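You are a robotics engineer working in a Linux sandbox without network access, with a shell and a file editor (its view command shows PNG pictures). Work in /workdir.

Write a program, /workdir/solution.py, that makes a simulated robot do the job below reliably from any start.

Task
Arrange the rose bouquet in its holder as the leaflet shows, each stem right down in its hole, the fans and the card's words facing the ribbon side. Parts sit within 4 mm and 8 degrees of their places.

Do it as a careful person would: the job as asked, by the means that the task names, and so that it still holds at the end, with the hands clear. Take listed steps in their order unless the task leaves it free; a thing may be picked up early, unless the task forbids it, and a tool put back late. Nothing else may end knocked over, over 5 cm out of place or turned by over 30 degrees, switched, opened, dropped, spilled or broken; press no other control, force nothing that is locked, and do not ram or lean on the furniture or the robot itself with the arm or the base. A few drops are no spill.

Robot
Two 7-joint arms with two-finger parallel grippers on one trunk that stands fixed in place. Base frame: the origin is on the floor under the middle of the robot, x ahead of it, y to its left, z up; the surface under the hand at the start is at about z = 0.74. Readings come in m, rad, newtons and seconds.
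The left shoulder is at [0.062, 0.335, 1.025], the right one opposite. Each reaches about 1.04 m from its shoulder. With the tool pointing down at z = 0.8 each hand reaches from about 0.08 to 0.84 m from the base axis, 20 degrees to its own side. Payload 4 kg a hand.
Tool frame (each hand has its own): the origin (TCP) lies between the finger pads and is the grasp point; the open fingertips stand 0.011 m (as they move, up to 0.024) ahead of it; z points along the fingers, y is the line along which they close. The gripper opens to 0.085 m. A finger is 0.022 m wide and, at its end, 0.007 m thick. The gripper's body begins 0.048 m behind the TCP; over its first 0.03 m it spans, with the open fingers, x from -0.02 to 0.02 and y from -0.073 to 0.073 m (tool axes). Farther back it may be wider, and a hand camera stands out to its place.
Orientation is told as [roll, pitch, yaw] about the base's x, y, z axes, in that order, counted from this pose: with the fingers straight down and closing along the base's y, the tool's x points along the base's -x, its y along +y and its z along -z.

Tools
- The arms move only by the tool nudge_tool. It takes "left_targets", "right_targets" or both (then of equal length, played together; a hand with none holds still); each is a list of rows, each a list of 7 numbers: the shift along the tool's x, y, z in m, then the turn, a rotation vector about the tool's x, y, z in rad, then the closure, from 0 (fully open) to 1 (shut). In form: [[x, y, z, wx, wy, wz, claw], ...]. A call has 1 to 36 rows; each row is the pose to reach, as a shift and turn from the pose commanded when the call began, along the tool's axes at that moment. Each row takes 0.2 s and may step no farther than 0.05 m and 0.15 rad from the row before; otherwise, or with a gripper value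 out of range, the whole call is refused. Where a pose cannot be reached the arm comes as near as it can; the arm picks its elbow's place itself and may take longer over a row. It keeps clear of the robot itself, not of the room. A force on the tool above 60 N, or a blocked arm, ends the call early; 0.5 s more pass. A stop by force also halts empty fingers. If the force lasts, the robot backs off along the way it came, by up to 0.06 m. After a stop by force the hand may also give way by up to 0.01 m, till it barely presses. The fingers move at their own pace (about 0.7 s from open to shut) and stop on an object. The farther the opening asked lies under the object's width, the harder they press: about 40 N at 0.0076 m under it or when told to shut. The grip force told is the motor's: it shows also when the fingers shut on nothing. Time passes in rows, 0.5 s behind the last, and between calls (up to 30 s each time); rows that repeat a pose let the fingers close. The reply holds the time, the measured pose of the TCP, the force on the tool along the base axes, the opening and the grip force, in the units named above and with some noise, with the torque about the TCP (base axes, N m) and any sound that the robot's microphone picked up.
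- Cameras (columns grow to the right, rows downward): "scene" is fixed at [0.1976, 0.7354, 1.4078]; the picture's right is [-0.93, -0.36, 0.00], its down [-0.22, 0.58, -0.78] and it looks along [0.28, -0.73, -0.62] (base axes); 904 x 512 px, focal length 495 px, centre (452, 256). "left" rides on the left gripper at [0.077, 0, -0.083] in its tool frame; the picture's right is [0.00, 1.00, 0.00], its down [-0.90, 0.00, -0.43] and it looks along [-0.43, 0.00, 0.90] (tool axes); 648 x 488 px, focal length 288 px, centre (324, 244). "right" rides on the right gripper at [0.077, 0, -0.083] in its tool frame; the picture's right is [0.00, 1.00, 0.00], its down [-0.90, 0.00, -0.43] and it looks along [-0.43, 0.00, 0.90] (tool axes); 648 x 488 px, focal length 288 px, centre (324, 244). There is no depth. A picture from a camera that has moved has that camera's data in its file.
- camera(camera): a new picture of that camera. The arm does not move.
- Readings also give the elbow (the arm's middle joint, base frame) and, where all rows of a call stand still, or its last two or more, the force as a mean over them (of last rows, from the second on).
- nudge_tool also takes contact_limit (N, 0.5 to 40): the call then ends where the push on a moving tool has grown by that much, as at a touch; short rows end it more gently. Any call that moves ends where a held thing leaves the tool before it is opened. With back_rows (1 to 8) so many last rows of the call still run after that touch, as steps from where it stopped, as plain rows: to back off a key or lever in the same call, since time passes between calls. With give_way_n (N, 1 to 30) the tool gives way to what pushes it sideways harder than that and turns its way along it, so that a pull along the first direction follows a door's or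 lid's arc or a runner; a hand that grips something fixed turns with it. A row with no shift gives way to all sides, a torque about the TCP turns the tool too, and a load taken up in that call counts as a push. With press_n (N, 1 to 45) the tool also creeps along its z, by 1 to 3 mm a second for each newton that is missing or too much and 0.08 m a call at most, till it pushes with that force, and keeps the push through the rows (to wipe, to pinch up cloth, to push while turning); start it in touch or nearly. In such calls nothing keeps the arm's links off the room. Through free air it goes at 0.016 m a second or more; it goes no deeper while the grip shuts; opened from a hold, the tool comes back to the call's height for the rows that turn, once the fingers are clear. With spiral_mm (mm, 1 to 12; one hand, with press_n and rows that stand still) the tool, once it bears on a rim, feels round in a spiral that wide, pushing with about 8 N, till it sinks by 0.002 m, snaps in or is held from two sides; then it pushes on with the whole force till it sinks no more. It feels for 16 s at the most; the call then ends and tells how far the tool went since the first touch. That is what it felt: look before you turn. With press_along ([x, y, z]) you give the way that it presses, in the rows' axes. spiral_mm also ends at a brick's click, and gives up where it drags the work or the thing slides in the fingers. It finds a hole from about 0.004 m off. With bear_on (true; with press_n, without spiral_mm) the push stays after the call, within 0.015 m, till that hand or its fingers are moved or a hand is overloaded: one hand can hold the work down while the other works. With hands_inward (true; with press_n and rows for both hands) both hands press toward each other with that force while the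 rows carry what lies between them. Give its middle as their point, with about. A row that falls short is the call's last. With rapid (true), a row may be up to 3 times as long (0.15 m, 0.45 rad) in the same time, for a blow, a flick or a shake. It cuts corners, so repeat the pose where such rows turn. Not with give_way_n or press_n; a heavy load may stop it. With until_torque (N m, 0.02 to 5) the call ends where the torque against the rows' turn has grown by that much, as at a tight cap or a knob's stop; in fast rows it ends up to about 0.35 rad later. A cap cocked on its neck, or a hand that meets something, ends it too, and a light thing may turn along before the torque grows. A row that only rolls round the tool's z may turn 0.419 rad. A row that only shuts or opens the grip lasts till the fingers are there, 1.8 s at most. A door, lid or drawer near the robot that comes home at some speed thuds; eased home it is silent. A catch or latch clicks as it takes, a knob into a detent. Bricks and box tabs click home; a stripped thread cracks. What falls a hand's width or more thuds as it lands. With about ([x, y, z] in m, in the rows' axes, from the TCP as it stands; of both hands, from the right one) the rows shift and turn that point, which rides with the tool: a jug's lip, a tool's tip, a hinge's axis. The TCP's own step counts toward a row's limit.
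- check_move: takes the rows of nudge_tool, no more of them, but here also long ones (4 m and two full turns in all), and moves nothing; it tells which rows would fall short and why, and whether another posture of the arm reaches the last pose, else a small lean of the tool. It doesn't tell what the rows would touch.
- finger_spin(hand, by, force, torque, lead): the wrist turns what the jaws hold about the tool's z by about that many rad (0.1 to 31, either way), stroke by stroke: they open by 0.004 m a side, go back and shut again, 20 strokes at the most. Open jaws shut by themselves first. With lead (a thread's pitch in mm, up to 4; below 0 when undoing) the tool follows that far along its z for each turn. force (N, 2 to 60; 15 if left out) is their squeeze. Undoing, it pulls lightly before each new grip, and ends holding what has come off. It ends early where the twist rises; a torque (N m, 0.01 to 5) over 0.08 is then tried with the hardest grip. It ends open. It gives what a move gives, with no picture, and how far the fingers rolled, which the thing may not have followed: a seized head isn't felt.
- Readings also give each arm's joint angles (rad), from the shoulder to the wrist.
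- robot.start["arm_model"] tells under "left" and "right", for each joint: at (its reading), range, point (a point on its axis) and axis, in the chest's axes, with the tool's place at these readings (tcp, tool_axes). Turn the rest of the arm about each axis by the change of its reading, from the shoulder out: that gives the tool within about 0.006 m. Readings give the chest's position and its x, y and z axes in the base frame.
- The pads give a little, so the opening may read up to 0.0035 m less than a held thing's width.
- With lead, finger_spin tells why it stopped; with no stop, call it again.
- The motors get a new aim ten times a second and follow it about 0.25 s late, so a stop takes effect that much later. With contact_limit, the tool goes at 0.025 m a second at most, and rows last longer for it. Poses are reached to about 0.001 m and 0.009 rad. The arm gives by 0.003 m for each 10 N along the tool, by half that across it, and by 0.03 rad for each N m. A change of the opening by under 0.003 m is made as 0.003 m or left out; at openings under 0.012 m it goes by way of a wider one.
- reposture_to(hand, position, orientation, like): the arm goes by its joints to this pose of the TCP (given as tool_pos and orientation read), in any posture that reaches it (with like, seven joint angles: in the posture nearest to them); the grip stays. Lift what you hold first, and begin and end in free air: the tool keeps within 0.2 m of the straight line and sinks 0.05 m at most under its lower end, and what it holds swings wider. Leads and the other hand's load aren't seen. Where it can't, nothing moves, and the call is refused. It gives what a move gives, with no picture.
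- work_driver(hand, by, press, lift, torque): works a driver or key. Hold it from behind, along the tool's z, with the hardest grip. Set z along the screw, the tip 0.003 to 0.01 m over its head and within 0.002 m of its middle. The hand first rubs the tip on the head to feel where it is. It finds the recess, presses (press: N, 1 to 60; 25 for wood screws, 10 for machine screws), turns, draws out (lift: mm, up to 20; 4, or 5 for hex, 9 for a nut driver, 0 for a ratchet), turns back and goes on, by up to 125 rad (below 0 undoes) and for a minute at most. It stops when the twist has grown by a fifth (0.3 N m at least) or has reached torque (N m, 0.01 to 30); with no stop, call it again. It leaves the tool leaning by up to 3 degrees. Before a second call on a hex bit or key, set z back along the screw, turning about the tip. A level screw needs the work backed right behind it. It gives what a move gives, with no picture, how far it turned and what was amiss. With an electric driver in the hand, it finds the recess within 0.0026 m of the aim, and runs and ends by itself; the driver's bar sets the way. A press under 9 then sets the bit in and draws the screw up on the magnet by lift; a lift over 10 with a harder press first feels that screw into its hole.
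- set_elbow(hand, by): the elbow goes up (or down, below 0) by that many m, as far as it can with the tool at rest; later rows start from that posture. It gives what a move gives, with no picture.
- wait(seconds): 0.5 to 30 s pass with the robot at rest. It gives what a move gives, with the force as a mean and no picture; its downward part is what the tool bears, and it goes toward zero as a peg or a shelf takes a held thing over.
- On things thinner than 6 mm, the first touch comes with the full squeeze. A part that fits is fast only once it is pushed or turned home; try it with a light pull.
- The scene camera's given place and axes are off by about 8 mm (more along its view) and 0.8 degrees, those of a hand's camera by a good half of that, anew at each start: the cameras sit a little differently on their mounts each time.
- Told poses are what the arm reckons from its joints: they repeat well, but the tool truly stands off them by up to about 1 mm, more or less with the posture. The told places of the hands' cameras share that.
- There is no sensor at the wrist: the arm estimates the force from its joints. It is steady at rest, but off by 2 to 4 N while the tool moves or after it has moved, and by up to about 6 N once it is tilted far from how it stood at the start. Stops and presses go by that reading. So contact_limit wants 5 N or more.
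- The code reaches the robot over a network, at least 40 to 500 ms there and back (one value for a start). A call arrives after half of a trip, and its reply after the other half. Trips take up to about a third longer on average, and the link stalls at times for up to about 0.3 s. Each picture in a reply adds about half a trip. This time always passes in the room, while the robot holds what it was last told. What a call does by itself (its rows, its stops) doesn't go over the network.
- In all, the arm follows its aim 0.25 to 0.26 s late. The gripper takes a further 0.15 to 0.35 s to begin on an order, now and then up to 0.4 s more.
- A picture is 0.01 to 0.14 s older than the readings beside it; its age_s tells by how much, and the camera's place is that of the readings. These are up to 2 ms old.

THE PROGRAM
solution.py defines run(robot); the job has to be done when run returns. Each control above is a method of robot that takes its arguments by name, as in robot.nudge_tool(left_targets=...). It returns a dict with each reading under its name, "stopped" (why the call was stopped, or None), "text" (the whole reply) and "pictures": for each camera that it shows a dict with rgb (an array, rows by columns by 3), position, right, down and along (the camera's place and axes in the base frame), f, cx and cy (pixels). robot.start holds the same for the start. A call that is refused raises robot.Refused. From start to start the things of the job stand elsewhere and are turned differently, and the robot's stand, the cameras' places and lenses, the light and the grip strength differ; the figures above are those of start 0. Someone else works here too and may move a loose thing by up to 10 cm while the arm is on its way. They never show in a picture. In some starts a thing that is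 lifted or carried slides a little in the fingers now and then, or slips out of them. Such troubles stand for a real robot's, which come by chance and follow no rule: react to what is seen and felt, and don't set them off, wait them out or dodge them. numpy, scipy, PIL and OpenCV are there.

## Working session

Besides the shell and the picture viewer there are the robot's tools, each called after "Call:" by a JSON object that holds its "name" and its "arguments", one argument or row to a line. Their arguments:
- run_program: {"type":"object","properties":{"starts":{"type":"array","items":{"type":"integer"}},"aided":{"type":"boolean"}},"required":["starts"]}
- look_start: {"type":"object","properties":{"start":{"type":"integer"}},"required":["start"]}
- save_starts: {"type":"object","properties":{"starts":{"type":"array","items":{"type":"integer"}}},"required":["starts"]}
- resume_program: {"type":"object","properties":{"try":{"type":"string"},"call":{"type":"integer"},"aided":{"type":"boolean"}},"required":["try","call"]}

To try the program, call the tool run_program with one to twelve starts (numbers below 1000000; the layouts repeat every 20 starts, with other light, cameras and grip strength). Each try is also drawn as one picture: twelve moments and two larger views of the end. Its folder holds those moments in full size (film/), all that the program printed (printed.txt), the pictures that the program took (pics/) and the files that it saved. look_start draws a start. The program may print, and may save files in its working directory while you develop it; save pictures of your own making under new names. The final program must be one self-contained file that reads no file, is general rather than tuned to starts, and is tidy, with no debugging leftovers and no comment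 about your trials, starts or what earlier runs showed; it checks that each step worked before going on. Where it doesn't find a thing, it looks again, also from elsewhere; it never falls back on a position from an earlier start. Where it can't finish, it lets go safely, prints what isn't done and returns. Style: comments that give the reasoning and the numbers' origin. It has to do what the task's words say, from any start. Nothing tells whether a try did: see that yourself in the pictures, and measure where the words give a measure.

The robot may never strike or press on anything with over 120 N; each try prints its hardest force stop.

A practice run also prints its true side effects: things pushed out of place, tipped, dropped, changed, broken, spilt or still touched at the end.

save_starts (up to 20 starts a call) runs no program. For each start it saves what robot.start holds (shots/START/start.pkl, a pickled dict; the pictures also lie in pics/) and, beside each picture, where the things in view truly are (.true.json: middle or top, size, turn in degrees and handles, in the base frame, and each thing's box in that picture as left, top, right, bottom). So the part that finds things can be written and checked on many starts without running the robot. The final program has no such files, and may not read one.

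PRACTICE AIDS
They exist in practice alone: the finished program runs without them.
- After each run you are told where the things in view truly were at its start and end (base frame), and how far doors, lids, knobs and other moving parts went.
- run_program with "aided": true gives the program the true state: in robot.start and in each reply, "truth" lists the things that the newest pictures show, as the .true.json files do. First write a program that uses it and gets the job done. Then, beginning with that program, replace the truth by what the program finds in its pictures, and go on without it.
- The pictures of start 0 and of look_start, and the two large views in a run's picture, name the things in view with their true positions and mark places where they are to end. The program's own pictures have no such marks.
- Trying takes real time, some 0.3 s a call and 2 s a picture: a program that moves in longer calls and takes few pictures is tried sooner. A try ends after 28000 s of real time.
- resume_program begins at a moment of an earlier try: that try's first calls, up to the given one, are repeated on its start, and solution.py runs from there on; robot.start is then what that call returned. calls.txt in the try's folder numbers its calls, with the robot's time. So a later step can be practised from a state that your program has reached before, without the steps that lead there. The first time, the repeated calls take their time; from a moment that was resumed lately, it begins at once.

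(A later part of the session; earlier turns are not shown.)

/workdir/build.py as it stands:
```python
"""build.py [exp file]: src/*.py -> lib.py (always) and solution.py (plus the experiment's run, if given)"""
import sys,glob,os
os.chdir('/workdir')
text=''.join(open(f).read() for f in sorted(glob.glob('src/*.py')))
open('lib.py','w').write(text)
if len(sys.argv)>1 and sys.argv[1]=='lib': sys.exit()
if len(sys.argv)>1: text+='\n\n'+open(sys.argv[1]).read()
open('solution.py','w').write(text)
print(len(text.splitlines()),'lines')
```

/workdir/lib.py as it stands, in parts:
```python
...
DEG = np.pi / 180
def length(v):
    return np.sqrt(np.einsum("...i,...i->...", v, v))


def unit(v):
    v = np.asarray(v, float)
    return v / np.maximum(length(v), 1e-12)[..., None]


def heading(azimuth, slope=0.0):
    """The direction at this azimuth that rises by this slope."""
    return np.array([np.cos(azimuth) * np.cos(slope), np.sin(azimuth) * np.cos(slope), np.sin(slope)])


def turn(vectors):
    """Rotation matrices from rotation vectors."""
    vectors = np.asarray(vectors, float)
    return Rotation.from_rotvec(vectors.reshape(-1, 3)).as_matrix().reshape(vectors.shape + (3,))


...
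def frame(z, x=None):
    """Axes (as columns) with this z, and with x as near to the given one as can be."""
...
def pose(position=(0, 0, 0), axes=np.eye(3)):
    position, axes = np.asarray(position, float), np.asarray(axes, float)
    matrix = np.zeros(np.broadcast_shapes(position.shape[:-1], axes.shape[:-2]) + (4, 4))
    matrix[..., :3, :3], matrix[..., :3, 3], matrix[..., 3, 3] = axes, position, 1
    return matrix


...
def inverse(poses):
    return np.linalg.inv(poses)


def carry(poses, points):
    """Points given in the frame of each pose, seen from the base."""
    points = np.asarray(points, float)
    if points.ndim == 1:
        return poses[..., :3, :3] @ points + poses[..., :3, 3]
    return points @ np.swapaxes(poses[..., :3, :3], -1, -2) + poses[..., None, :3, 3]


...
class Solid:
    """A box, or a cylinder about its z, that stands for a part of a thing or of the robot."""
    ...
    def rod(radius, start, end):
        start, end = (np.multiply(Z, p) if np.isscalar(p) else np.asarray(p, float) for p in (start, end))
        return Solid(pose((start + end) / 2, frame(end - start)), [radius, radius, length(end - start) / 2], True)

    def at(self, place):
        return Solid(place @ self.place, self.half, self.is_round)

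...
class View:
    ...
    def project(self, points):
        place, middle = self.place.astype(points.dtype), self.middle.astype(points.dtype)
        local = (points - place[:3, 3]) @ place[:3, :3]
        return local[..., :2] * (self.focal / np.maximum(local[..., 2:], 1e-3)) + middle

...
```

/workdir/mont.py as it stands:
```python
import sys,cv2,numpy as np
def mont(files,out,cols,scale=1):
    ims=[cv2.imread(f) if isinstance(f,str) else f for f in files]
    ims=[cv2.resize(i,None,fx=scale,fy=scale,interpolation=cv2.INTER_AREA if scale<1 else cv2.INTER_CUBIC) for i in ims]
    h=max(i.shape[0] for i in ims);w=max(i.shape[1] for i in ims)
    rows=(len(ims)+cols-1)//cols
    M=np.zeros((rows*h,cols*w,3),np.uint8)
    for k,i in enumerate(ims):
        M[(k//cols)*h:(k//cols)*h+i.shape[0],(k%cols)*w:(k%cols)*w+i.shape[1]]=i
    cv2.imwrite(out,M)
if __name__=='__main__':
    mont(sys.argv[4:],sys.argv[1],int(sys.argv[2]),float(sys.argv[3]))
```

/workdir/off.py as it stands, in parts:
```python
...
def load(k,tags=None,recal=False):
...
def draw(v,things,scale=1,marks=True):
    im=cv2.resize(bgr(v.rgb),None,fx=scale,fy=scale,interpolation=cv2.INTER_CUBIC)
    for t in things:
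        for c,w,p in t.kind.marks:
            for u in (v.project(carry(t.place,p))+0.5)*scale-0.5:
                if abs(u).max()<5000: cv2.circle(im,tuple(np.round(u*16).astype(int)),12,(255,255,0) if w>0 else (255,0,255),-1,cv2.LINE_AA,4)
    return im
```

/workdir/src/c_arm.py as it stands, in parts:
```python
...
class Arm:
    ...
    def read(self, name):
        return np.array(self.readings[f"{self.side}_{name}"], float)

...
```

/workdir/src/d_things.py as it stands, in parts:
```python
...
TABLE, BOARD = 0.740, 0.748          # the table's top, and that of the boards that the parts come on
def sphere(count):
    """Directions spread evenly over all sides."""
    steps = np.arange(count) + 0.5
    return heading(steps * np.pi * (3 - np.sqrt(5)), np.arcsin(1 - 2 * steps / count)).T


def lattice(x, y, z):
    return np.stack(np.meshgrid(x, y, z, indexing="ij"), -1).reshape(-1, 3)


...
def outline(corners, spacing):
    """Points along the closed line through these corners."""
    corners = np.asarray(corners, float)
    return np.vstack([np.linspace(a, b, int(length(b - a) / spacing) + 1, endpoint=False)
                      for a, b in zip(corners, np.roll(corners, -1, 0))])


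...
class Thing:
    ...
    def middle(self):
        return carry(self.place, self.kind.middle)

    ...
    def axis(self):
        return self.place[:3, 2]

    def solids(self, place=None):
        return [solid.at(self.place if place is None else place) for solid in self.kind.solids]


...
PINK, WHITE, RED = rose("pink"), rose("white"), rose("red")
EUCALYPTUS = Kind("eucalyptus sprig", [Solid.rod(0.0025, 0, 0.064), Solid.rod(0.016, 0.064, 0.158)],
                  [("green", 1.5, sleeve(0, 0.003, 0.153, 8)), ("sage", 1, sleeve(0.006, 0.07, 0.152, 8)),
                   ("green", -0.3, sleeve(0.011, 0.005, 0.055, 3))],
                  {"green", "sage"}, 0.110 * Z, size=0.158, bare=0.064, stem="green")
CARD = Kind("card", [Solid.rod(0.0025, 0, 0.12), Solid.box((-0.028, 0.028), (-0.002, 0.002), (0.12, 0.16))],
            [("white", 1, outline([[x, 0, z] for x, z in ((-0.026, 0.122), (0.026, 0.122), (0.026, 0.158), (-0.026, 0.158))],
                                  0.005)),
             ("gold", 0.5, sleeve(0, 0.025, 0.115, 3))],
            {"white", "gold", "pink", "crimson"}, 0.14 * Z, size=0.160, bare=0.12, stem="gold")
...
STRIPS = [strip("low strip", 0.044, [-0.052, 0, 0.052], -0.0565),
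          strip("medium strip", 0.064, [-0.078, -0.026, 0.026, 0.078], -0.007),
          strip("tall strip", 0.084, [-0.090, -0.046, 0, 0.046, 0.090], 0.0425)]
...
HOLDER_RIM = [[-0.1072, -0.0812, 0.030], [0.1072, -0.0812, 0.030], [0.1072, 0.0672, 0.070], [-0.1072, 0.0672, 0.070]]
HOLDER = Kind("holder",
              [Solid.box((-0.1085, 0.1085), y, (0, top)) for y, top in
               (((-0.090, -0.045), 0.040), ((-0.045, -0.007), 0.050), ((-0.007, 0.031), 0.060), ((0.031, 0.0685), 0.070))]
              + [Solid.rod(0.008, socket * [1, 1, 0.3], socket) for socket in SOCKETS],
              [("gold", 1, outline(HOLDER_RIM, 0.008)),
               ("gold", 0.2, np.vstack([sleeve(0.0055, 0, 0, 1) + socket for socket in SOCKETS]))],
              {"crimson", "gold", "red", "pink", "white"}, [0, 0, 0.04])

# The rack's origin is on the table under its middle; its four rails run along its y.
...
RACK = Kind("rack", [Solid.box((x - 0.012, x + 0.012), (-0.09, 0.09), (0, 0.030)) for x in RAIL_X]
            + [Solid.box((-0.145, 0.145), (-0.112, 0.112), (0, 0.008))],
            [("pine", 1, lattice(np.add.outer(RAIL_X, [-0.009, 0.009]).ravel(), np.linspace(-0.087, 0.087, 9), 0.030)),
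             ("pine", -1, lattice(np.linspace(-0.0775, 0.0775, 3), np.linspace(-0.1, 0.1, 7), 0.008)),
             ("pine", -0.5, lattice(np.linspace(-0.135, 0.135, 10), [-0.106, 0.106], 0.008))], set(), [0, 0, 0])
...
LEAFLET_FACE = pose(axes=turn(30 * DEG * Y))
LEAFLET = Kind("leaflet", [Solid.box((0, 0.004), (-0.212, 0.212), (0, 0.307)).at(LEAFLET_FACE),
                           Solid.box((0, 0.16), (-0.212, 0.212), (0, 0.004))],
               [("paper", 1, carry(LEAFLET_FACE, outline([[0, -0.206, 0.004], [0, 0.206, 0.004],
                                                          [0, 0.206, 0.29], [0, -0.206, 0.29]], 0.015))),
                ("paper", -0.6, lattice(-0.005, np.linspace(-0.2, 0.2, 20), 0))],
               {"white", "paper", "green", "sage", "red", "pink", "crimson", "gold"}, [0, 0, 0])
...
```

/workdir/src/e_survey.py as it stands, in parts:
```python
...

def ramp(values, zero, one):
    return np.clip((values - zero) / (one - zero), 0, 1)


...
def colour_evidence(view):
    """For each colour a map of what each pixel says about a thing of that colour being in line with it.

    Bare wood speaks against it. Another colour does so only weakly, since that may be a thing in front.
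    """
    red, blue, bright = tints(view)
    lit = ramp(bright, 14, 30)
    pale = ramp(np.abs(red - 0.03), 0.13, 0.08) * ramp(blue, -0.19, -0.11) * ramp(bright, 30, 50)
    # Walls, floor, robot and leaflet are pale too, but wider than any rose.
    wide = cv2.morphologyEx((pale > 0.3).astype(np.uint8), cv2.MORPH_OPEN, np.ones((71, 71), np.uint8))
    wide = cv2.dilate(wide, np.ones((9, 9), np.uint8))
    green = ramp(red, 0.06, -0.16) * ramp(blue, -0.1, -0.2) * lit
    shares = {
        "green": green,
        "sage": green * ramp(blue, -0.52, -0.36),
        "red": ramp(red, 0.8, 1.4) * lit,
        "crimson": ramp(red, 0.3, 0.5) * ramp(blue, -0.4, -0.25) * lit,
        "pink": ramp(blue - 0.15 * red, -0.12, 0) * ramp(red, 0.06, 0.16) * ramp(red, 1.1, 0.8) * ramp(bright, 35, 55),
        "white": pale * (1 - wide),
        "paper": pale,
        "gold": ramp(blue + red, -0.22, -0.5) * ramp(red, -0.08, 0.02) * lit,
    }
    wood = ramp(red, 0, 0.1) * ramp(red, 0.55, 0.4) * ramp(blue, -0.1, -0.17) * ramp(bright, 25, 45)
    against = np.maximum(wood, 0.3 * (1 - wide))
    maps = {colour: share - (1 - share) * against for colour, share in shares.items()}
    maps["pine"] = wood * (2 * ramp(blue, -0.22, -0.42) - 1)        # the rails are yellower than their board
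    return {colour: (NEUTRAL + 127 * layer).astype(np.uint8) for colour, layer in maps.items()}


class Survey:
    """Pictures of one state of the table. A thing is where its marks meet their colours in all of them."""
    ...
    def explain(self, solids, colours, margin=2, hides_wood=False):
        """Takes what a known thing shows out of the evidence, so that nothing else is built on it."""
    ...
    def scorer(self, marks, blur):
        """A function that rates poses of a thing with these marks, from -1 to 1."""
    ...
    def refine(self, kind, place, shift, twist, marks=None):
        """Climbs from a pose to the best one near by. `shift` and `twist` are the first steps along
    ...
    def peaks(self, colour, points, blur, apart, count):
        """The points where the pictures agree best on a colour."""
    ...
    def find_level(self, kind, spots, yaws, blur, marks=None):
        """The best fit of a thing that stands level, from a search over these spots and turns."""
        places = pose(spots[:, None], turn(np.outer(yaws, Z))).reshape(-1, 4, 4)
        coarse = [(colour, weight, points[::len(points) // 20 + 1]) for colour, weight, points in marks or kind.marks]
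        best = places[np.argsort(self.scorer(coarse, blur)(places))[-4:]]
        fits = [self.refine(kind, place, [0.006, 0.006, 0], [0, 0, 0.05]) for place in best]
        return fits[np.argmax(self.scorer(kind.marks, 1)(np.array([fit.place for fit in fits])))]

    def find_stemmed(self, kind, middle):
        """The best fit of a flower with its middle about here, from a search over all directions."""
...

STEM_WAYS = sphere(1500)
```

View /workdir/tmp/a.png

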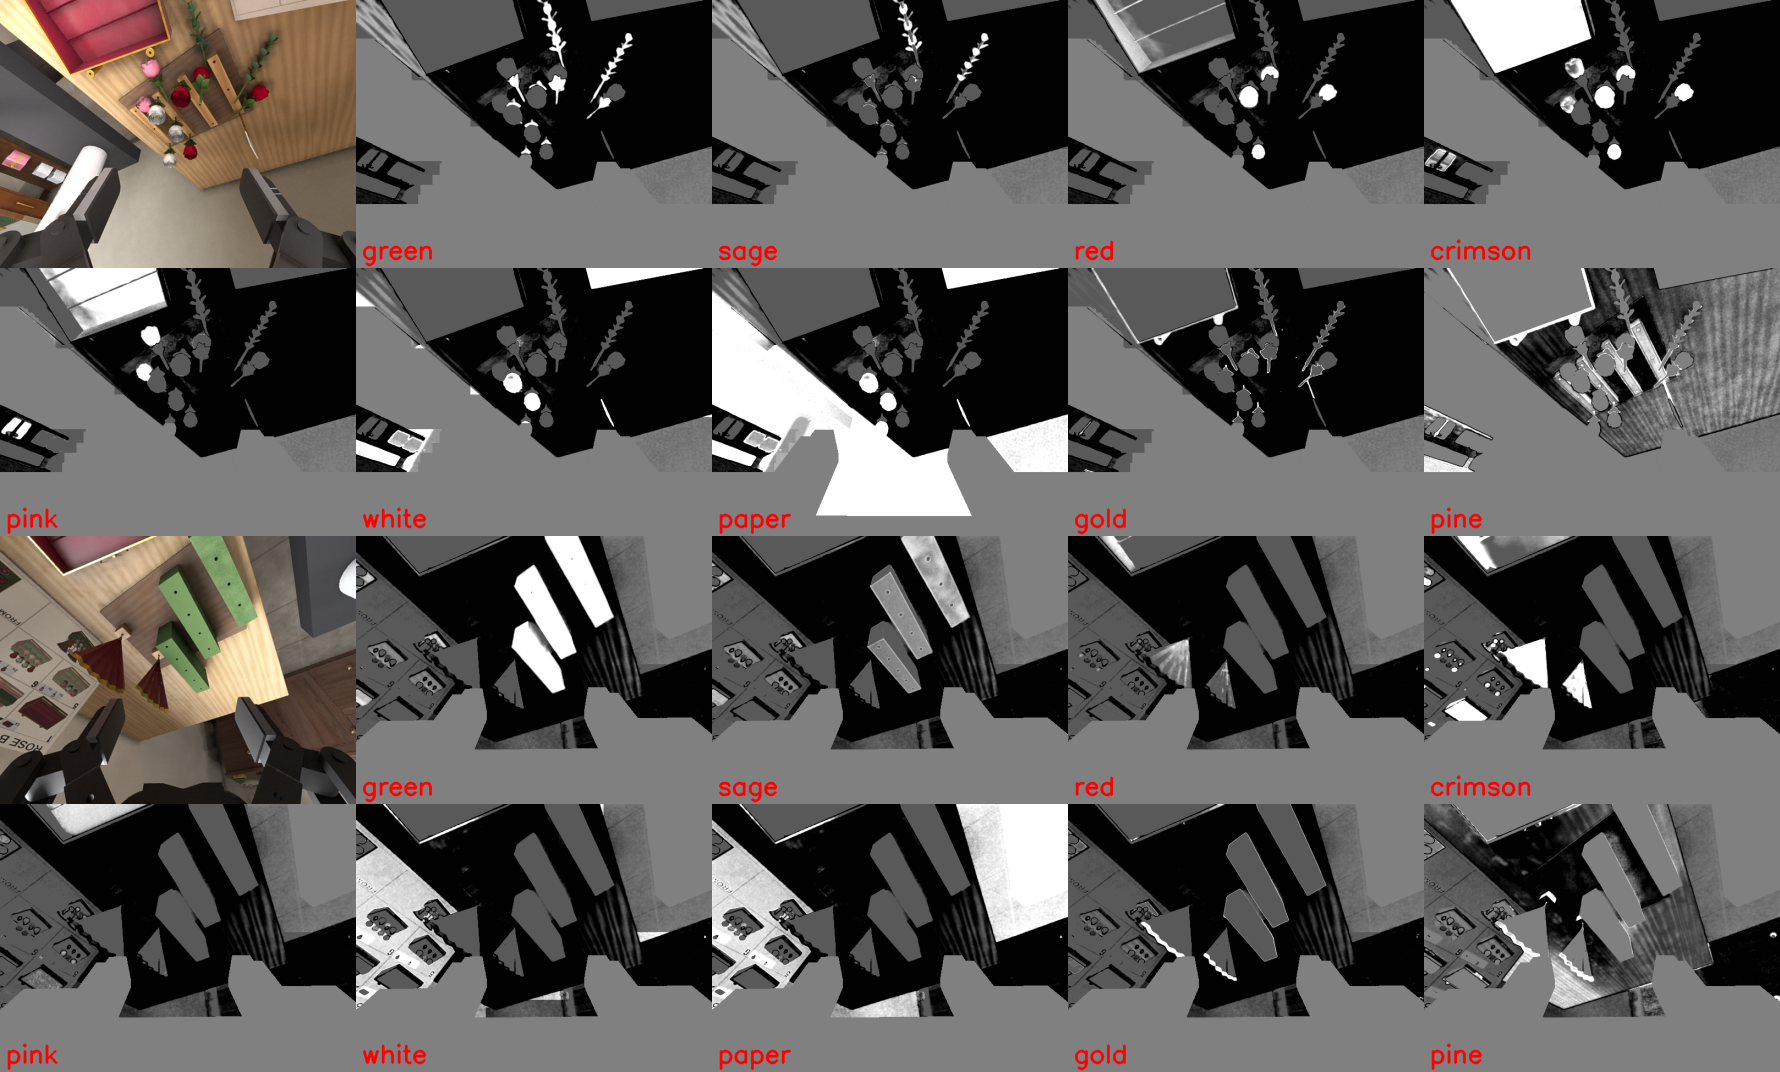

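```bash
cd /workdir && python3 - <<'E'
s=open('src/e_survey.py').read()
s=s.replace('''

STEM_WAYS = sphere(1500)
''','''
    # ---- the single things; each finder returns its best guess, and the score tells how good it is

    def find_leaflet(self):
        spots = lattice(np.arange(0.45, 0.9, 0.012), np.arange(-0.3, 0.3, 0.03), TABLE)
        return self.find_level(LEAFLET, spots, np.arange(-40, 41, 4) * DEG, 4)

    def find_holder(self):
        spots = self.peaks("crimson", WORK_AREA + (TABLE + 0.02) * Z, 22, 0.03, 10)
        spots = (np.reshape(spots, (-1, 1, 3)) * [1, 1, 0] + lattice([-0.01, 0.01], [-0.01, 0.01], TABLE)).reshape(-1, 3)
        return self.find_level(HOLDER, spots, np.arange(0, 360, 6) * DEG, 4) if len(spots) else None

    def find_rack(self):
        spots = lattice(np.arange(0.3, 0.7, 0.009), np.arange(-0.52, -0.05, 0.02), TABLE)
        return self.find_level(RACK, spots, np.arange(-24, 25, 4) * DEG, 3)

    def find_upright(self, kind, colour):
        """A card or a fan that stands in its hole."""
        spots = self.peaks(colour, WORK_AREA + (BOARD + kind.middle[2]) * Z, 3, 0.007, 100)
        if not spots:
            return None
        found = self.find_level(kind, np.array(spots) - kind.middle, np.arange(-180, 0, 10) * DEG, 2.5)
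        return self.refine(kind, found.place, 0.002, 0.03)

    def find_heads(self, kind, count):
        """Rose heads of a colour. Each one is taken out of the evidence before the next is sought."""
        colour, _, points = kind.marks[0]
        ball = [(colour, 1, sphere(40) * 0.0155 + kind.middle), (colour, 0.3, sphere(8) * 0.007 + kind.middle)]
        spots = self.peaks(colour, lattice(*WORK_LINES, np.arange(0.758, 0.9, 0.008)), 5, 0.014, 12 * count)
        places, heads = pose(np.reshape(spots, (-1, 3)) - kind.middle), []
        for _ in range(count if spots else 0):
            score = self.scorer(ball, 1.5)
            fits = [self.refine(kind, place, 0.004, 0, ball) for place in places[np.argsort(score(places))[-2:]]]
            heads.append(fits[np.argmax(score(np.array([fit.place for fit in fits])))])
            self.explain([Solid.rod(0.018, 0.074, 0.106).at(heads[-1].place)], {colour}, 0)
        return heads

    def find_sprig(self):
        spots = self.peaks("sage", lattice(*WORK_LINES, np.arange(0.755, 0.95, 0.008)), 4, 0.025, 3)
        fits = [self.find_stemmed(EUCALYPTUS, spot) for spot in spots]
        fits = [self.refine(EUCALYPTUS, place, 0.002, 0.02) for fit in fits for place in [self.slide(fit)]]
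        return max(fits, key=lambda fit: self.scorer(EUCALYPTUS.marks, 0.8)(fit.place[None])[0], default=None)

    def slide(self, thing):
        """The best pose along the thing's own axis, with either end first."""
        centre = thing.kind.size / 2 * Z
        flips = [thing.place, thing.place @ pose(2 * centre, turn(np.pi * X))]
        places = np.vstack([flip @ pose(np.outer(np.arange(-0.09, 0.09, 0.003), Z)) for flip in flips])
        return places[np.argmax(self.scorer(thing.kind.marks, 1.5)(places))]

    def find_strips(self):
        """The strips by their rows of holes, whose spacing tells them apart."""
        holes, found = self.holes(), {}
        for kind in STRIPS:
            best = 1.5
            for a, b in itertools.permutations(range(len(holes)), 2):
                apart = length(holes[b] - holes[a])
                for i, k in itertools.combinations(range(len(kind.holes)), 2):
                    if a < b and abs(kind.holes[k, 0] - kind.holes[i, 0] - apart) < 0.002:
                        along = unit(holes[b] - holes[a])
                        place = pose(holes[a] - along * kind.holes[i, 0], frame(Z - along * along[2], along))
                        gaps = length(carry(place, kind.holes)[:, None] - holes).min(1)
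                        # A part of a longer row has holes where this strip would have none.
                        local = carry(inverse(place), holes)
                        on_it = (np.abs(local) < [0.1, 0.005, 0.005]).all(1).sum()
                        merit = np.sum(np.maximum(1 - (gaps / 0.004) ** 2, 0)) - (on_it - np.sum(gaps < 0.004))
                        merit -= 30 * max(abs(place[2, 3] - kind.height - 0.746) - 0.008, 0)
                        if merit > best:
                            best, found[kind] = merit, Thing(kind, place, merit / len(kind.holes))
        return found

    def holes(self):
        """The places of the dark dots on green that three or more pictures agree on."""
        rays = []
        for view, maps in zip(self.views, self.maps):
            dots = dark_dots(view)
            round_about = cv2.blur(maps["green"], (13, 13))[dots[:, 1].astype(int), dots[:, 0].astype(int)]
            rays.append(view.rays(dots[round_about > 200]))
        eyes, guesses = np.array([view.eye for view in self.views]), [np.zeros((0, 3))]
        for i, k in itertools.combinations(range(len(eyes)), 2):
            a, b = np.repeat(rays[i], len(rays[k]), 0), np.tile(rays[k], (len(rays[i]), 1))
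            normal = np.cross(a, b)
            reach = (np.cross(eyes[k] - eyes[i], b) * normal).sum(1) / np.maximum(length(normal), 0.01) ** 2
            points = eyes[i] + a * reach[:, None]
            meet = (np.abs(unit(normal) @ (eyes[k] - eyes[i])) < 0.002) & (length(normal) > 0.2)
            guesses.append(points[meet & (points[:, 2] > TABLE) & (points[:, 2] < 0.9)])
        guesses, found = np.vstack(guesses), []
        while len(guesses):
            misses = [np.c_[length(np.cross((guesses - eye)[:, None], ways)), np.ones(len(guesses))]
                      for eye, ways in zip(eyes, rays)]
            support = np.maximum(1 - (np.array([miss.min(1) for miss in misses]) / 0.0025) ** 2, 0)
            best = np.argmax(support.sum(0))
            if support[:, best].sum() < 2.3:
                break
            seen = [(n, np.argmin(misses[n][best])) for n in np.flatnonzero(support[:, best])]
            found.append(meeting_point([eyes[n] for n, _ in seen], [rays[n][m] for n, m in seen]))
            for n, m in seen:
                rays[n] = np.delete(rays[n], m, 0)
            guesses = guesses[support.sum(0) >= 2.3]
        return np.reshape(found, (-1, 3))


def meeting_point(eyes, rays):
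    """The point nearest to all these sight lines."""
    across = np.eye(3) - np.einsum("ni,nj->nij", rays, rays)
    return np.linalg.lstsq(across.sum(0), np.einsum("nij,nj->i", across, eyes), rcond=None)[0]


def dark_dots(view):
    """The centres of small dark spots that are lighter on all sides: holes, 2 to 5 pixels in radius."""
    grey = view.rgb[..., 1].astype(np.float32) + 4
    core = cv2.GaussianBlur(grey, (0, 0), 1.2)
    ground = cv2.morphologyEx(cv2.GaussianBlur(grey, (0, 0), 0.8), cv2.MORPH_CLOSE,
                              cv2.getStructuringElement(cv2.MORPH_ELLIPSE, (15, 15)))
    depth = 1 - core / ground
    labels, _ = ndimage.label(depth > 0.5 * np.maximum(cv2.dilate(depth, np.ones((9, 9))), 0.3))
    dots = []
    for number, (rows, columns) in enumerate(ndimage.find_objects(labels), 1):
        inside = min(rows.start, columns.start) > 3 and rows.stop < len(grey) - 3 and columns.stop < grey.shape[1] - 3
        high, wide = rows.stop - rows.start, columns.stop - columns.start
        if not inside or min(high, wide) < 2 or max(high, wide) > min(14, 2.5 * min(high, wide)):
            continue
        window = np.s_[rows.start - 2:rows.stop + 2, columns.start - 2:columns.stop + 2]
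        peak = depth[window][labels[window] == number].max()
        if peak > 0.25 and np.isin(labels[window], (0, number)).all():
            row, column = ndimage.center_of_mass(np.maximum(depth[window] - 0.3 * peak, 0))
            dots.append([columns.start - 2 + column, rows.start - 2 + row])
    return np.reshape(dots, (-1, 2))
''')
s=s.replace('''def ramp(''','''WORK_LINES = np.arange(0.2, 0.86, 0.007), np.arange(-0.7, 0.64, 0.007)      # where things are sought
WORK_AREA = lattice(*WORK_LINES, 0)
STEM_WAYS = sphere(1500)                 # 5 degrees apart


def ramp(''').replace('(for)\n\n\nWORK','(for)\nWORK')
open('src/e_survey.py','w').write(s)
s=open('src/d_things.py').read()
s=s.replace('''              [("gold", 1, outline(HOLDER_RIM, 0.008)),
''','''              [("gold", 1, outline(HOLDER_RIM, 0.008)),
               ("crimson", 0.5, outline(np.multiply(HOLDER_RIM, [0.95, 0.92, 0.8]), 0.015)),
               ("crimson", -0.5, outline(np.multiply(HOLDER_RIM, [1.04, 1.06, 1.05]), 0.015)),
''')
open('src/d_things.py','w').write(s)
E
cat > t1.py <<'E'
from off import *
ims=[]
def yaw(p): return np.degrees(np.arctan2(p[1,0],p[0,0]))
for k in range(20):
    cell,V,T=load(k); t=time.time()
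    S=Survey(V['L']+V['R']); lf=S.find_leaflet(); S.explain(lf.solids(),LEAFLET.colours,3); t1=time.time()
    H=S.find_holder(); t2=time.time(); h=[x for x in T if 'holder' in x['name']][0]
    rk=Survey(V['R']).find_rack(); t3=time.time()
    st=Survey(V['L']).find_strips(); t4=time.time(); o=[]
    for kind in STRIPS:
        tr=[x for x in T if x['name'].startswith(kind.name[:3])][0]
        if kind in st: p=st[kind].place; o+=[((carry(p,-kind.height/2*Z)-tr['centre'])*1000).round().astype(int),round((yaw(p)-tr['yaw']+90)%180-90)]
        else: o+=['MISS']
    print(k,'leaf',lf.place[:2,3].round(3),round(yaw(lf.place)),'%.2f'%lf.score,'H',((H.place[:2,3]-h['centre'][:2])*1000).round(1),round((yaw(H.place)-h['yaw']+180)%360-180,1),'%.2f'%H.score,'rack',rk.place[:2,3].round(3),round(yaw(rk.place)),'%.2f'%rk.score,*o,np.diff([t,t1,t2,t3,t4]).round(1))
    v=min(V['R']+V['L'],key=lambda v:np.hypot(v.eye[0]-0.3,v.eye[1]+0.1))
    if k%3==0: ims.append(draw(v,[lf,H,rk])[:400])
mont(ims[:6],'tmp/a.png',3)
E
python3 t1.py
```

```text
0 leaf [ 0.692 -0.053] -7 0.90 H [ 1. -1.] -0.4 0.26 rack [ 0.466 -0.284] 0 0.71 [ 0 -1  1] 0 [ 1 -1  1] 0 [ 1 -1  1] 0 [1.3 1.2 0.7 0.4]
1 leaf [ 0.746 -0.083] 6 0.88 H [-0.  -0.2] -0.6 0.39 rack [ 0.514 -0.403] 3 0.82 [-1  0  0] 0 [ 1 -1  0] 0 [1 0 0] 0 [1.2 1.1 0.6 0.4]
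2 leaf [ 0.698 -0.107] -12 0.91 H [ 0.5 -0. ] -0.2 0.25 rack [ 0.461 -0.326] 0 0.79 [ 0  1 -1] 0 [ 0  1 -1] 0 [ 0  1 -1] 0 [1.2 1.  0.5 0.3]
3 leaf [ 0.791 -0.078] 6 0.69 H [0.4 0.5] 0.2 0.16 rack [ 0.558 -0.277] 0 0.70 [ 0  0 -2] 0 [ 0  0 -2] 0 [ 0  0 -2] 0 [1.  0.9 0.5 0.3]
4 leaf [ 0.6   -0.157] 0 0.93 H [0.3 0.6] -0.1 0.28 rack [ 0.417 -0.377] 0 0.75 [ 1  1 -2] 0 [ 0  0 -2] 0 [ 0  0 -2] 0 [1.1 1.1 0.7 0.4]
5 leaf [0.696 0.099] 0 0.89 H [ 0.6 -1.6] -0.4 0.32 rack [ 0.461 -0.233] 0 0.64 [ 0  0 -1] 0 [ 0  0 -1] 0 [ 0  0 -1] 0 [1.2 1.2 0.6 0.4]
6 leaf [ 0.707 -0.065] 0 0.82 H [-1.7 -0.4] 0.5 0.21 rack [ 0.51  -0.379] 0 0.79 [ 0 -1 -1] 0 [-1 -1 -1] 0 [-1 -2 -1] 0 [1.2 1.1 0.6 0.4]
7 leaf [ 0.671 -0.008] -4 0.80 H [0.5 0.2] 0.2 0.35 rack [ 0.477 -0.328] -5 0.60 [0 1 2] 0 [0 1 2] 0 [0 1 2] 0 [1.2 1.1 0.6 0.4]
8 leaf [ 0.694 -0.017] 8 0.90 H [-0.8 -0.1] -0.5 0.37 rack [ 0.465 -0.264] 5 0.79 [-1  0  0] -1 [-1  1  0] 0 [-1  1 -1] 0 [1.1 1.1 0.6 0.4]
9 leaf [0.676 0.15 ] 4 0.67 H [-0.8 -1.6] -0.0 0.09 rack [ 0.467 -0.184] 0 0.62 [115 -59   9] -9 [ -1 -53 -13] 1 [ -2   0 -13] 0 [1.1 1.1 0.6 0.4]
10 leaf [ 0.696 -0.019] -11 0.83 H [ 0.1 -0.3] 0.4 0.34 rack [ 0.541 -0.288] 3 0.53 [ 1 -1  1] 0 [0 0 1] 0 [0 0 1] 0 [1.2 1.1 0.6 0.4]
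11 leaf [0.616 0.126] 3 0.90 H [-1.4  0.3] -0.1 0.20 rack [ 0.415 -0.182] 0 0.71 [ 0  0 -3] 0 [-11 -51  -3] 0 [ 0  0 -3] 0 [1.2 1.2 0.6 0.3]
12 leaf [0.737 0.112] -2 0.86 H [ 1.3 -2.3] 0.1 0.40 rack [ 0.511 -0.183] 1 0.70 [0 0 1] 0 [0 0 1] 0 [0 0 1] 0 [1.2 1.1 0.6 0.4]
13 leaf [ 0.664 -0.023] -2 0.92 H [-0.7  0.4] 0.5 0.33 rack [ 0.474 -0.32 ] -2 0.74 [ 2 -1  0] 0 [ 1 -1  0] 0 [ 1 -1  0] 0 [1.2 1.1 0.6 0.4]
14 leaf [0.69  0.008] 5 0.91 H [-1.6  0.4] -0.0 0.27 rack [ 0.46  -0.278] 0 0.73 [-1  0  0] 0 [0 1 0] 0 [0 0 0] 0 [1.2 1.1 0.6 0.4]
15 leaf [0.742 0.234] -3 0.55 H [-0.4  0.9] 0.5 0.36 rack [ 0.511 -0.233] 0 0.73 [ 1  2 -3] 0 [ 1  1 -2] 0 [ 1  0 -2] 0 [1.2 1.1 0.6 0.3]
16 leaf [ 0.714 -0.044] -2 0.90 H [-1.1 -1.4] 0.0 0.22 rack [ 0.511 -0.333] 0 0.77 [ 0 -1 -3] 0 [ 0 -1 -3] 0 [ 0 -1 -3] 0 [1.1 1.  0.6 0.3]
17 leaf [ 0.703 -0.057] 9 0.39 H [-3.2 -1.4] 0.0 0.31 rack [ 0.508 -0.238] 0 0.72 [-1 -1  0] 0 [-1 -1  0] 0 [-1 -1  0] 0 [1.  0.9 0.5 0.3]
18 leaf [ 0.601 -0.096] 2 0.92 H [ 0.1 -0. ] 0.6 0.41 rack [ 0.421 -0.393] 1 0.78 [-1  0 -1] 0 [ 0  0 -1] 0 [ 0  0 -1] -1 [1.2 1.1 0.6 0.4]
19 leaf [0.725 0.101] -9 0.89 H [-0.8 -0.3] -0.2 0.20 rack [ 0.522 -0.27 ] 0 0.71 [-1  1 -7] 0 [ 0  1 -7] 0 [ 0  2 -7] 0 [1.2 1.2 0.6 0.4]
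```

View /workdir/tmp/a.png

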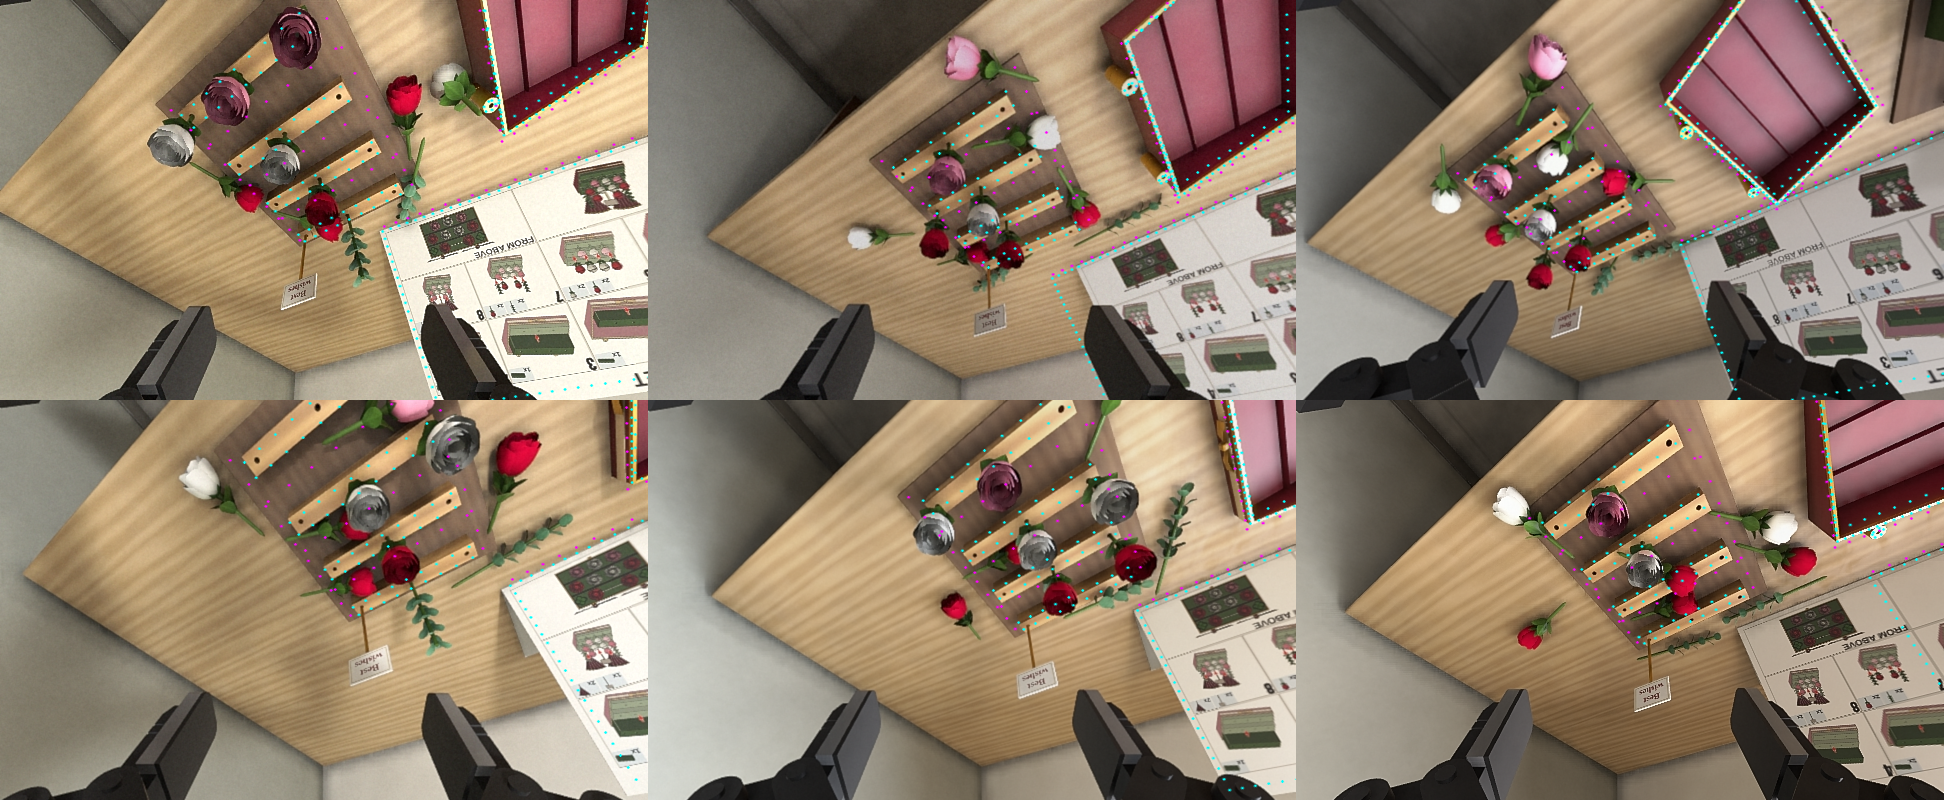

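```bash
cd /workdir && python3 - <<'E'
s=open('src/e_survey.py').read()
s=s.replace('''    maps["pine"] = wood * (2 * ramp(blue, -0.22, -0.42) - 1)        # the rails are yellower than their board
''','''    maps["wood"] = 2 * ramp(blue - red, -0.26, -0.36) * wood - np.maximum(wood, ramp(blue - red, -0.36, -0.26))
    pine = np.log(bright) - 2 * blue             # the rails are lighter and yellower than their board
    maps["pine"] = wood * np.clip(3 * (pine - cv2.blur(pine * wood, (45, 45)) / (cv2.blur(wood, (45, 45)) + 1e-3)), -1, 1)
''').replace('''        "paper": pale,
''','')
s=s.replace('''                        merit -= 30 *''','''                        merit += 3 * outline_score(place[None])[0] - 1
                        merit -= 30 *''').replace('''            best = 1.5
''','''            best, outline_score = 1.5, self.scorer(kind.marks, 0)
''')
open('src/e_survey.py','w').write(s)
s=open('src/d_things.py').read()
a=s.index('               [("paper", 1');b=s.index('BLOCK =')
s=s[:a]+'''               [("wood", sign, carry(LEAFLET_FACE, points)) for sign, gap in ((-1, -0.004), (1, 0.005)) for points in
                (lattice(0, np.linspace(-0.2, 0.2, 20), 0) - gap * np.array([0.5, 0, 0.9]),
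                 lattice(0, [-0.21 - gap, 0.21 + gap], np.linspace(0.005, 0.15, 10)))],
               {"white", "green", "sage", "red", "pink", "crimson", "gold"}, [0, 0, 0])

'''+s[b:]
open('src/d_things.py','w').write(s)
E
cat > t1.py <<'E'
from off import *
def yaw(p): return np.degrees(np.arctan2(p[1,0],p[0,0]))
ims=[]
for k in (map(int,sys.argv[1:]) if sys.argv[1:] else range(20)):
    cell,V,T=load(k); t=time.time()
    S=Survey(V['L']+V['R']); lf=S.find_leaflet(); S.explain(lf.solids(),LEAFLET.colours,3); H=S.find_holder()
    S=Survey(V['R']+V['R2']); rk=S.find_rack(); t=time.time()
    S.explain(lf.solids(),LEAFLET.colours,3);S.explain(H.solids(),HOLDER.colours,2);S.explain(rk.solids()[:4],set(),1,True)
    card=S.find_upright(CARD,'white');S.explain(card.solids(),CARD.colours)
    heads=[h for kind,n in((RED,4),(PINK,2),(WHITE,3)) for h in S.find_heads(kind,n)]
    F=[card]
    for _ in range(2): F.append(S.find_sprig());S.explain(F[-1].solids(),{'green','sage'},0)
    for h in heads: F.append(S.find_stemmed(h.kind,h.middle))
    o=[]
    for f in F:
        c=carry(f.place,f.kind.size/2*Z); tr=min([x for x in T if f.kind.name.split()[-1][:4] in x['name']],key=lambda x:length(c-x['centre']))
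        e=1000*length(c-tr['centre']); dt=np.degrees(np.arccos(f.axis[2]))-tr['tilt']
        o.append('%s%.0f/%.0f/%.2f%s'%(f.kind.name[0],e,dt,f.score,'!!' if e>6 or abs(dt)>10 else ''))
    print(k,'leaf',lf.place[:2,3].round(3),round(yaw(lf.place)),'%.2f'%lf.score,'rack',rk.place[:2,3].round(3),'%.2f'%rk.score,*o,round(time.time()-t),flush=True)
    if sys.argv[1:]: ims+=[draw(v,F,1.5)[:500,150:820] for v in V['R2'][:5:2]]
if ims: mont(ims,'tmp/a.png',3)
E
python3 t1.py
```

```text
0 leaf [ 0.691 -0.053] -7 0.72 rack [ 0.464 -0.28 ] 0.77 c341/10/0.44!! e6/1/0.77 e5/1/0.71 r2/-1/0.87 r9/18/0.67!! r1/-0/0.86 r2/-2/0.85 p6/4/0.70 p5/9/0.32 w10/15/0.60!! w11/12/0.45!! w120/60/0.51!! 8
1 leaf [ 0.746 -0.083] 5 0.72 rack [ 0.516 -0.403] 0.82 c477/19/0.75!! e3/1/0.75 e2/1/0.67 r7/-17/0.55!! r1/2/0.57 r6/-4/0.71 r34/128/0.75!! p4/-4/0.87 p7/11/0.61!! w6/-3/0.92 w6/-2/0.91!! w25/135/0.72!! 9
2 leaf [ 0.697 -0.108] -12 0.72 rack [ 0.464 -0.329] 0.80 c422/28/0.72!! e2/2/0.84 e476/-29/0.74!! r7/9/0.68!! r6/-1/0.79!! r3/-1/0.90 r5/-3/0.70 p6/3/0.78 p3/1/0.86 w7/-3/0.91!! w7/0/0.73!! w3/0/0.86 9
3 leaf [ 0.784 -0.021] 6 0.82 rack [ 0.563 -0.28 ] 0.76 c412/4/0.53!! e9/1/0.62!! e431/-26/0.71!! r7/3/0.49!! r4/3/0.72 r4/-3/0.65 r3/-3/0.89 p4/-4/0.84 p7/10/0.67!! w5/-3/0.90 w7/14/0.49!! w179/17/0.57!! 9
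4 leaf [ 0.598 -0.156] 0 0.83 rack [ 0.413 -0.38 ] 0.80 c345/21/0.61!! e7/1/0.76!! e3/-0/0.75 r3/-3/0.90 r11/18/0.55!! r3/1/-0.03 r23/42/0.37!! p3/-3/0.81 p9/15/0.54!! w2/-1/0.88 w10/8/0.46!! w40/-12/0.55!! 8
5 leaf [0.694 0.098] 0 0.78 rack [ 0.458 -0.23 ] 0.75 c1/-1/0.69 e6/-1/0.72 e403/-31/0.72!! r37/-47/0.54!! r3/1/0.30 r5/-2/0.84 r5/-6/0.90 p6/5/0.55!! p1/2/0.40 w33/-39/0.65!! w12/3/0.46!! w4/4/0.07 9
6 leaf [ 0.706 -0.067] -1 0.69 rack [ 0.513 -0.378] 0.82 c414/5/0.47!! e5/3/0.81 e514/27/0.75!! r6/-4/0.88 r13/28/0.56!! r4/1/0.44 r8/-0/0.84!! p2/-2/0.82 p8/1/0.70!! w6/-4/0.92 w6/6/0.76 w24/34/0.59!! 10
7 leaf [ 0.67  -0.009] -4 0.59 rack [ 0.474 -0.334] 0.81 c1/-0/0.93 e405/-20/0.79!! e9/2/0.82!! r21/-133/0.70!! r4/1/0.78 r5/-3/0.89 r19/-0/0.87!! p3/-4/0.84 p1/0/0.86 w5/4/0.65 w10/7/0.72!! w8/3/0.71!! 10
8 leaf [ 0.693 -0.017] 8 0.75 rack [ 0.469 -0.263] 0.76 c410/62/0.69!! e4/0/0.72 e7/1/0.70!! r11/-128/0.80!! r5/1/0.52 r5/1/0.78 r12/5/0.82!! p2/1/0.63 p3/-2/0.77 w5/11/0.52!! w14/9/0.53!! w9/-1/0.81!! 9
9 leaf [0.68 0.14] 3 0.70 rack [ 0.463 -0.179] 0.74 c350/33/0.58!! e3/0/0.76 e5/2/0.79 r9/7/0.62!! r6/-4/0.81 r3/-3/0.91 r1/-1/0.64 p6/-7/0.79 p2/4/0.69 w5/-1/0.88 w12/-64/0.50!! w184/-44/0.58!! 9
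10 leaf [ 0.696 -0.02 ] -11 0.71 rack [ 0.469 -0.3  ] 0.77 c1/-0/0.91 e4/-0/0.72 e465/23/0.76!! r2/3/0.79 r3/-2/0.83 r3/1/0.88 r2/-1/0.87 p5/4/0.64 p7/6/0.80!! w6/17/0.68!! w4/13/0.57!! w6/4/0.67 8
11 leaf [0.615 0.124] 3 0.73 rack [ 0.413 -0.177] 0.76 c3/-0/0.91 e6/2/0.82!! e4/1/0.58 r2/1/0.66 r3/-2/0.74 r5/0/0.66 r5/-2/0.84 p4/2/0.45 p24/20/0.20!! w2/2/0.52 w3/-1/0.37 w101/64/0.59!! 10
12 leaf [0.736 0.111] -1 0.77 rack [ 0.515 -0.18 ] 0.77 c0/-1/0.81 e1/-1/0.84 e398/20/0.73!! r23/-34/0.42!! r2/-2/0.87 r2/-2/0.92 r1/3/0.43 p9/2/0.67!! p4/1/0.60 w11/-59/0.55!! w3/4/0.58 w1/6/0.41 10
13 leaf [ 0.663 -0.022] -2 0.76 rack [ 0.472 -0.32 ] 0.82 c0/-1/0.83 e4/-0/0.69 e6/0/0.73 r2/4/0.61 r6/14/0.74!! r7/3/0.68!! r6/2/0.74 p8/5/0.69!! p2/-3/0.84 w5/-4/0.91 w5/12/0.62!! w5/-1/0.88 10
14 leaf [0.689 0.007] 5 0.76 rack [ 0.463 -0.279] 0.75 c341/5/0.48!! e481/-33/0.73!! e530/17/0.76!! r7/15/0.73!! r4/-3/0.79 r1/4/0.68 r5/-1/0.86 p3/-1/0.76 p5/5/0.71 w9/21/0.62!! w6/-4/0.87 w13/9/0.70!! 9
15 leaf [0.731 0.035] -3 0.72 rack [ 0.515 -0.229] 0.78 c2/-0/0.92 e458/20/0.74!! e511/16/0.79!! r1/-2/0.90 r5/-3/0.93 r5/-3/0.90 r7/0/0.87!! p9/5/0.77!! p5/-4/0.64 w23/33/0.70!! w8/0/0.88!! w4/-2/0.93 8
16 leaf [ 0.713 -0.046] -2 0.78 rack [ 0.514 -0.33 ] 0.77 c396/1/0.48!! e2/3/0.84 e5/-0/0.68 r7/7/0.65!! r5/2/0.75 r4/-0/0.89 r5/1/0.53 p3/-4/0.81 p7/4/0.71!! w5/-2/0.82 w11/6/0.75!! w5/-2/0.74 8
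17 leaf [ 0.726 -0.05 ] 1 0.56 rack [ 0.513 -0.229] 0.75 c530/22/0.76!! e451/21/0.73!! e495/15/0.77!! r3/-1/0.86 r1/0/0.70 r7/-7/0.30!! r21/-38/0.81!! p9/4/0.69!! p8/1/0.79!! w21/-152/0.76!! w3/1/0.28 w7/3/0.74!! 7
18 leaf [ 0.6   -0.096] 2 0.76 rack [ 0.419 -0.385] 0.77 c361/-1/0.60!! e2/1/0.74 e3/1/0.69 r6/8/0.76 r6/10/0.73!! r22/31/0.60!! r8/12/0.66!! p3/-2/0.84 p10/16/0.52!! w3/-0/0.86 w6/11/0.59!! w134/-40/0.65!! 8
19 leaf [0.726 0.101] -9 0.81 rack [ 0.525 -0.267] 0.74 c1/0/0.88 e3/3/0.62 e455/25/0.74!! r5/6/0.68 r14/-51/0.38!! r5/0/0.72 r3/0/0.89 p32/29/0.63!! p5/0/0.86 w3/-3/0.85 w10/-42/0.51!! w4/-3/0.87 8
```

```bash
cd /workdir && cat > t1.py <<'E'
from off import *
acc={}
ss=np.arange(-0.01,0.17,0.0005);tt=np.arange(-0.03,0.03,0.0005)
for k in (1,2,3,4,6,9,10,13,14,15,16,19):
    cell,V,T=load(k)
    S=Survey(V['R']+V['R2'])
    for tr in T:
        if not(75<tr['tilt']<100 and tr['centre'][2]<0.758): continue
        for kind in ((RED,PINK,WHITE) if 'rose' in tr['name'] else (EUCALYPTUS,)):
            ax=np.array([frame(heading(a*DEG,(90-tr['tilt'])*DEG)) for a in range(360)]); P=pose(np.array(tr['centre'])-ax[:,:,2]*kind.size/2,ax)
            sc=S.scorer(kind.marks,1)(P)
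            if sc.max()<0.4: continue
            p=P[sc.argmax()]
            for v,m in zip(S.views,S.maps):
                d=unit(np.array(tr['centre'])-v.eye)
                if abs(d@p[:3,2])>0.25: continue
                side=unit(np.cross(d,p[:3,2])); G=(p[:3,3]+ss[None,:,None]*p[:3,2]+tt[:,None,None]*side).astype(np.float32)
                px=v.project(G); im=np.dstack([cv2.remap(m[c],px,None,1,borderValue=128) for c in('sage','green',kind.marks[0][0] if kind is not EUCALYPTUS else 'red')]).astype(float)
                if (im==128).all(2).mean()<0.1: acc.setdefault(kind is EUCALYPTUS,[]).append(im)
out=[]
for e,a in acc.items():
    m=np.mean(np.array(a)>140,0);print(len(a))
    im=cv2.resize((m*255).astype(np.uint8),None,fx=4,fy=4,interpolation=1)
    for s in range(0,170,10): x=int((s+10)*8)+2;cv2.line(im,(x,0),(x,480),(90,90,90));cv2.putText(im,str(s),(x,12),0,0.45,(255,255,255))
    for s in range(-30,30,10): y=int((s+30)*8)+2;cv2.line(im,(0,y),(1440,y),(90,90,90))
    out.append(im)
    print('s',[(int(round(ss[i]*1000)),round(m[:,i,2].sum()/4,1),round(m[:,i,1].sum()/4,1),round(m[:,i,0].sum()/4,1)) for i in range(12,len(ss),8)].__repr__().replace('np.float64',''))
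mont(out,'tmp/a.png',1,0.8)
E
python3 t1.py
```

```text
51
s [(-4, (1.0), (0.3), (0.0)), (0, (0.8), (0.3), (0.0)), (4, (0.6), (1.0), (0.0)), (8, (0.5), (1.7), (0.1)), (12, (0.3), (1.8), (0.1)), (16, (0.2), (1.8), (0.2)), (20, (0.2), (1.8), (0.2)), (24, (0.1), (1.8), (0.2)), (28, (0.1), (1.8), (0.2)), (32, (0.1), (1.9), (0.2)), (36, (0.1), (1.9), (0.2)), (40, (0.1), (1.9), (0.2)), (44, (0.1), (2.5), (0.2)), (48, (0.4), (4.6), (0.1)), (52, (0.4), (7.0), (0.0)), (56, (0.3), (9.6), (0.0)), (60, (0.3), (11.5), (0.1)), (64, (0.3), (11.2), (0.2)), (68, (0.3), (8.1), (0.4)), (72, (0.3), (5.9), (0.2)), (76, (4.2), (3.1), (1.4)), (80, (12.1), (0.7), (0.4)), (84, (15.6), (0.2), (0.0)), (88, (17.2), (0.2), (0.0)), (92, (18.3), (0.2), (0.0)), (96, (18.9), (0.3), (0.0)), (100, (19.2), (0.3), (0.0)), (104, (18.1), (0.1), (0.0)), (108, (15.2), (0.1), (0.0)), (112, (7.2), (0.1), (0.0)), (116, (2.6), (0.2), (0.0)), (120, (1.6), (0.3), (0.0)), (124, (1.8), (0.2), (0.0)), (128, (2.0), (0.0), (0.0)), (132, (2.0), (0.1), (0.0)), (136, (2.4), (0.0), (0.0)), (140, (2.4), (0.1), (0.0)), (144, (2.6), (0.1), (0.0)), (148, (2.7), (0.1), (0.0)), (152, (3.0), (0.1), (0.0)), (156, (2.9), (0.1), (0.0)), (160, (2.9), (0.1), (0.0)), (164, (2.8), (0.2), (0.2)), (168, (2.6), (0.5), (0.5))]
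10
s [(-4, (0.0), (7.1), (6.2)), (0, (0.0), (6.4), (5.9)), (4, (0.0), (7.5), (6.2)), (8, (0.0), (7.7), (6.3)), (12, (0.0), (6.8), (5.7)), (16, (0.0), (5.0), (3.4)), (20, (0.0), (4.4), (3.2)), (24, (0.0), (5.4), (4.3)), (28, (0.0), (5.4), (4.3)), (32, (0.0), (5.2), (3.9)), (36, (0.0), (3.9), (2.4)), (40, (0.0), (3.4), (1.7)), (44, (0.0), (3.3), (1.4)), (48, (0.0), (2.8), (1.0)), (52, (0.0), (2.2), (0.1)), (56, (0.0), (2.2), (0.1)), (60, (0.0), (2.4), (0.4)), (64, (0.0), (4.9), (3.8)), (68, (0.0), (7.6), (7.1)), (72, (0.2), (7.5), (6.3)), (76, (0.4), (3.9), (3.2)), (80, (0.4), (5.0), (4.0)), (84, (0.5), (6.0), (4.7)), (88, (0.6), (3.9), (2.2)), (92, (0.6), (4.9), (4.4)), (96, (0.6), (7.2), (6.7)), (100, (0.7), (6.7), (5.9)), (104, (0.6), (3.4), (2.6)), (108, (0.3), (5.5), (3.9)), (112, (0.4), (7.1), (4.3)), (116, (0.5), (6.1), (2.0)), (120, (0.5), (8.2), (4.4)), (124, (0.5), (11.8), (7.0)), (128, (0.4), (10.5), (6.3)), (132, (0.2), (8.0), (2.9)), (136, (0.2), (6.8), (4.0)), (140, (0.1), (6.4), (4.6)), (144, (0.0), (4.9), (2.7)), (148, (0.0), (6.2), (4.4)), (152, (0.0), (8.2), (6.4)), (156, (0.0), (7.4), (4.4)), (160, (0.0), (3.0), (2.8)), (164, (0.0), (3.0), (3.0)), (168, (0.0), (2.8), (2.8))]
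```

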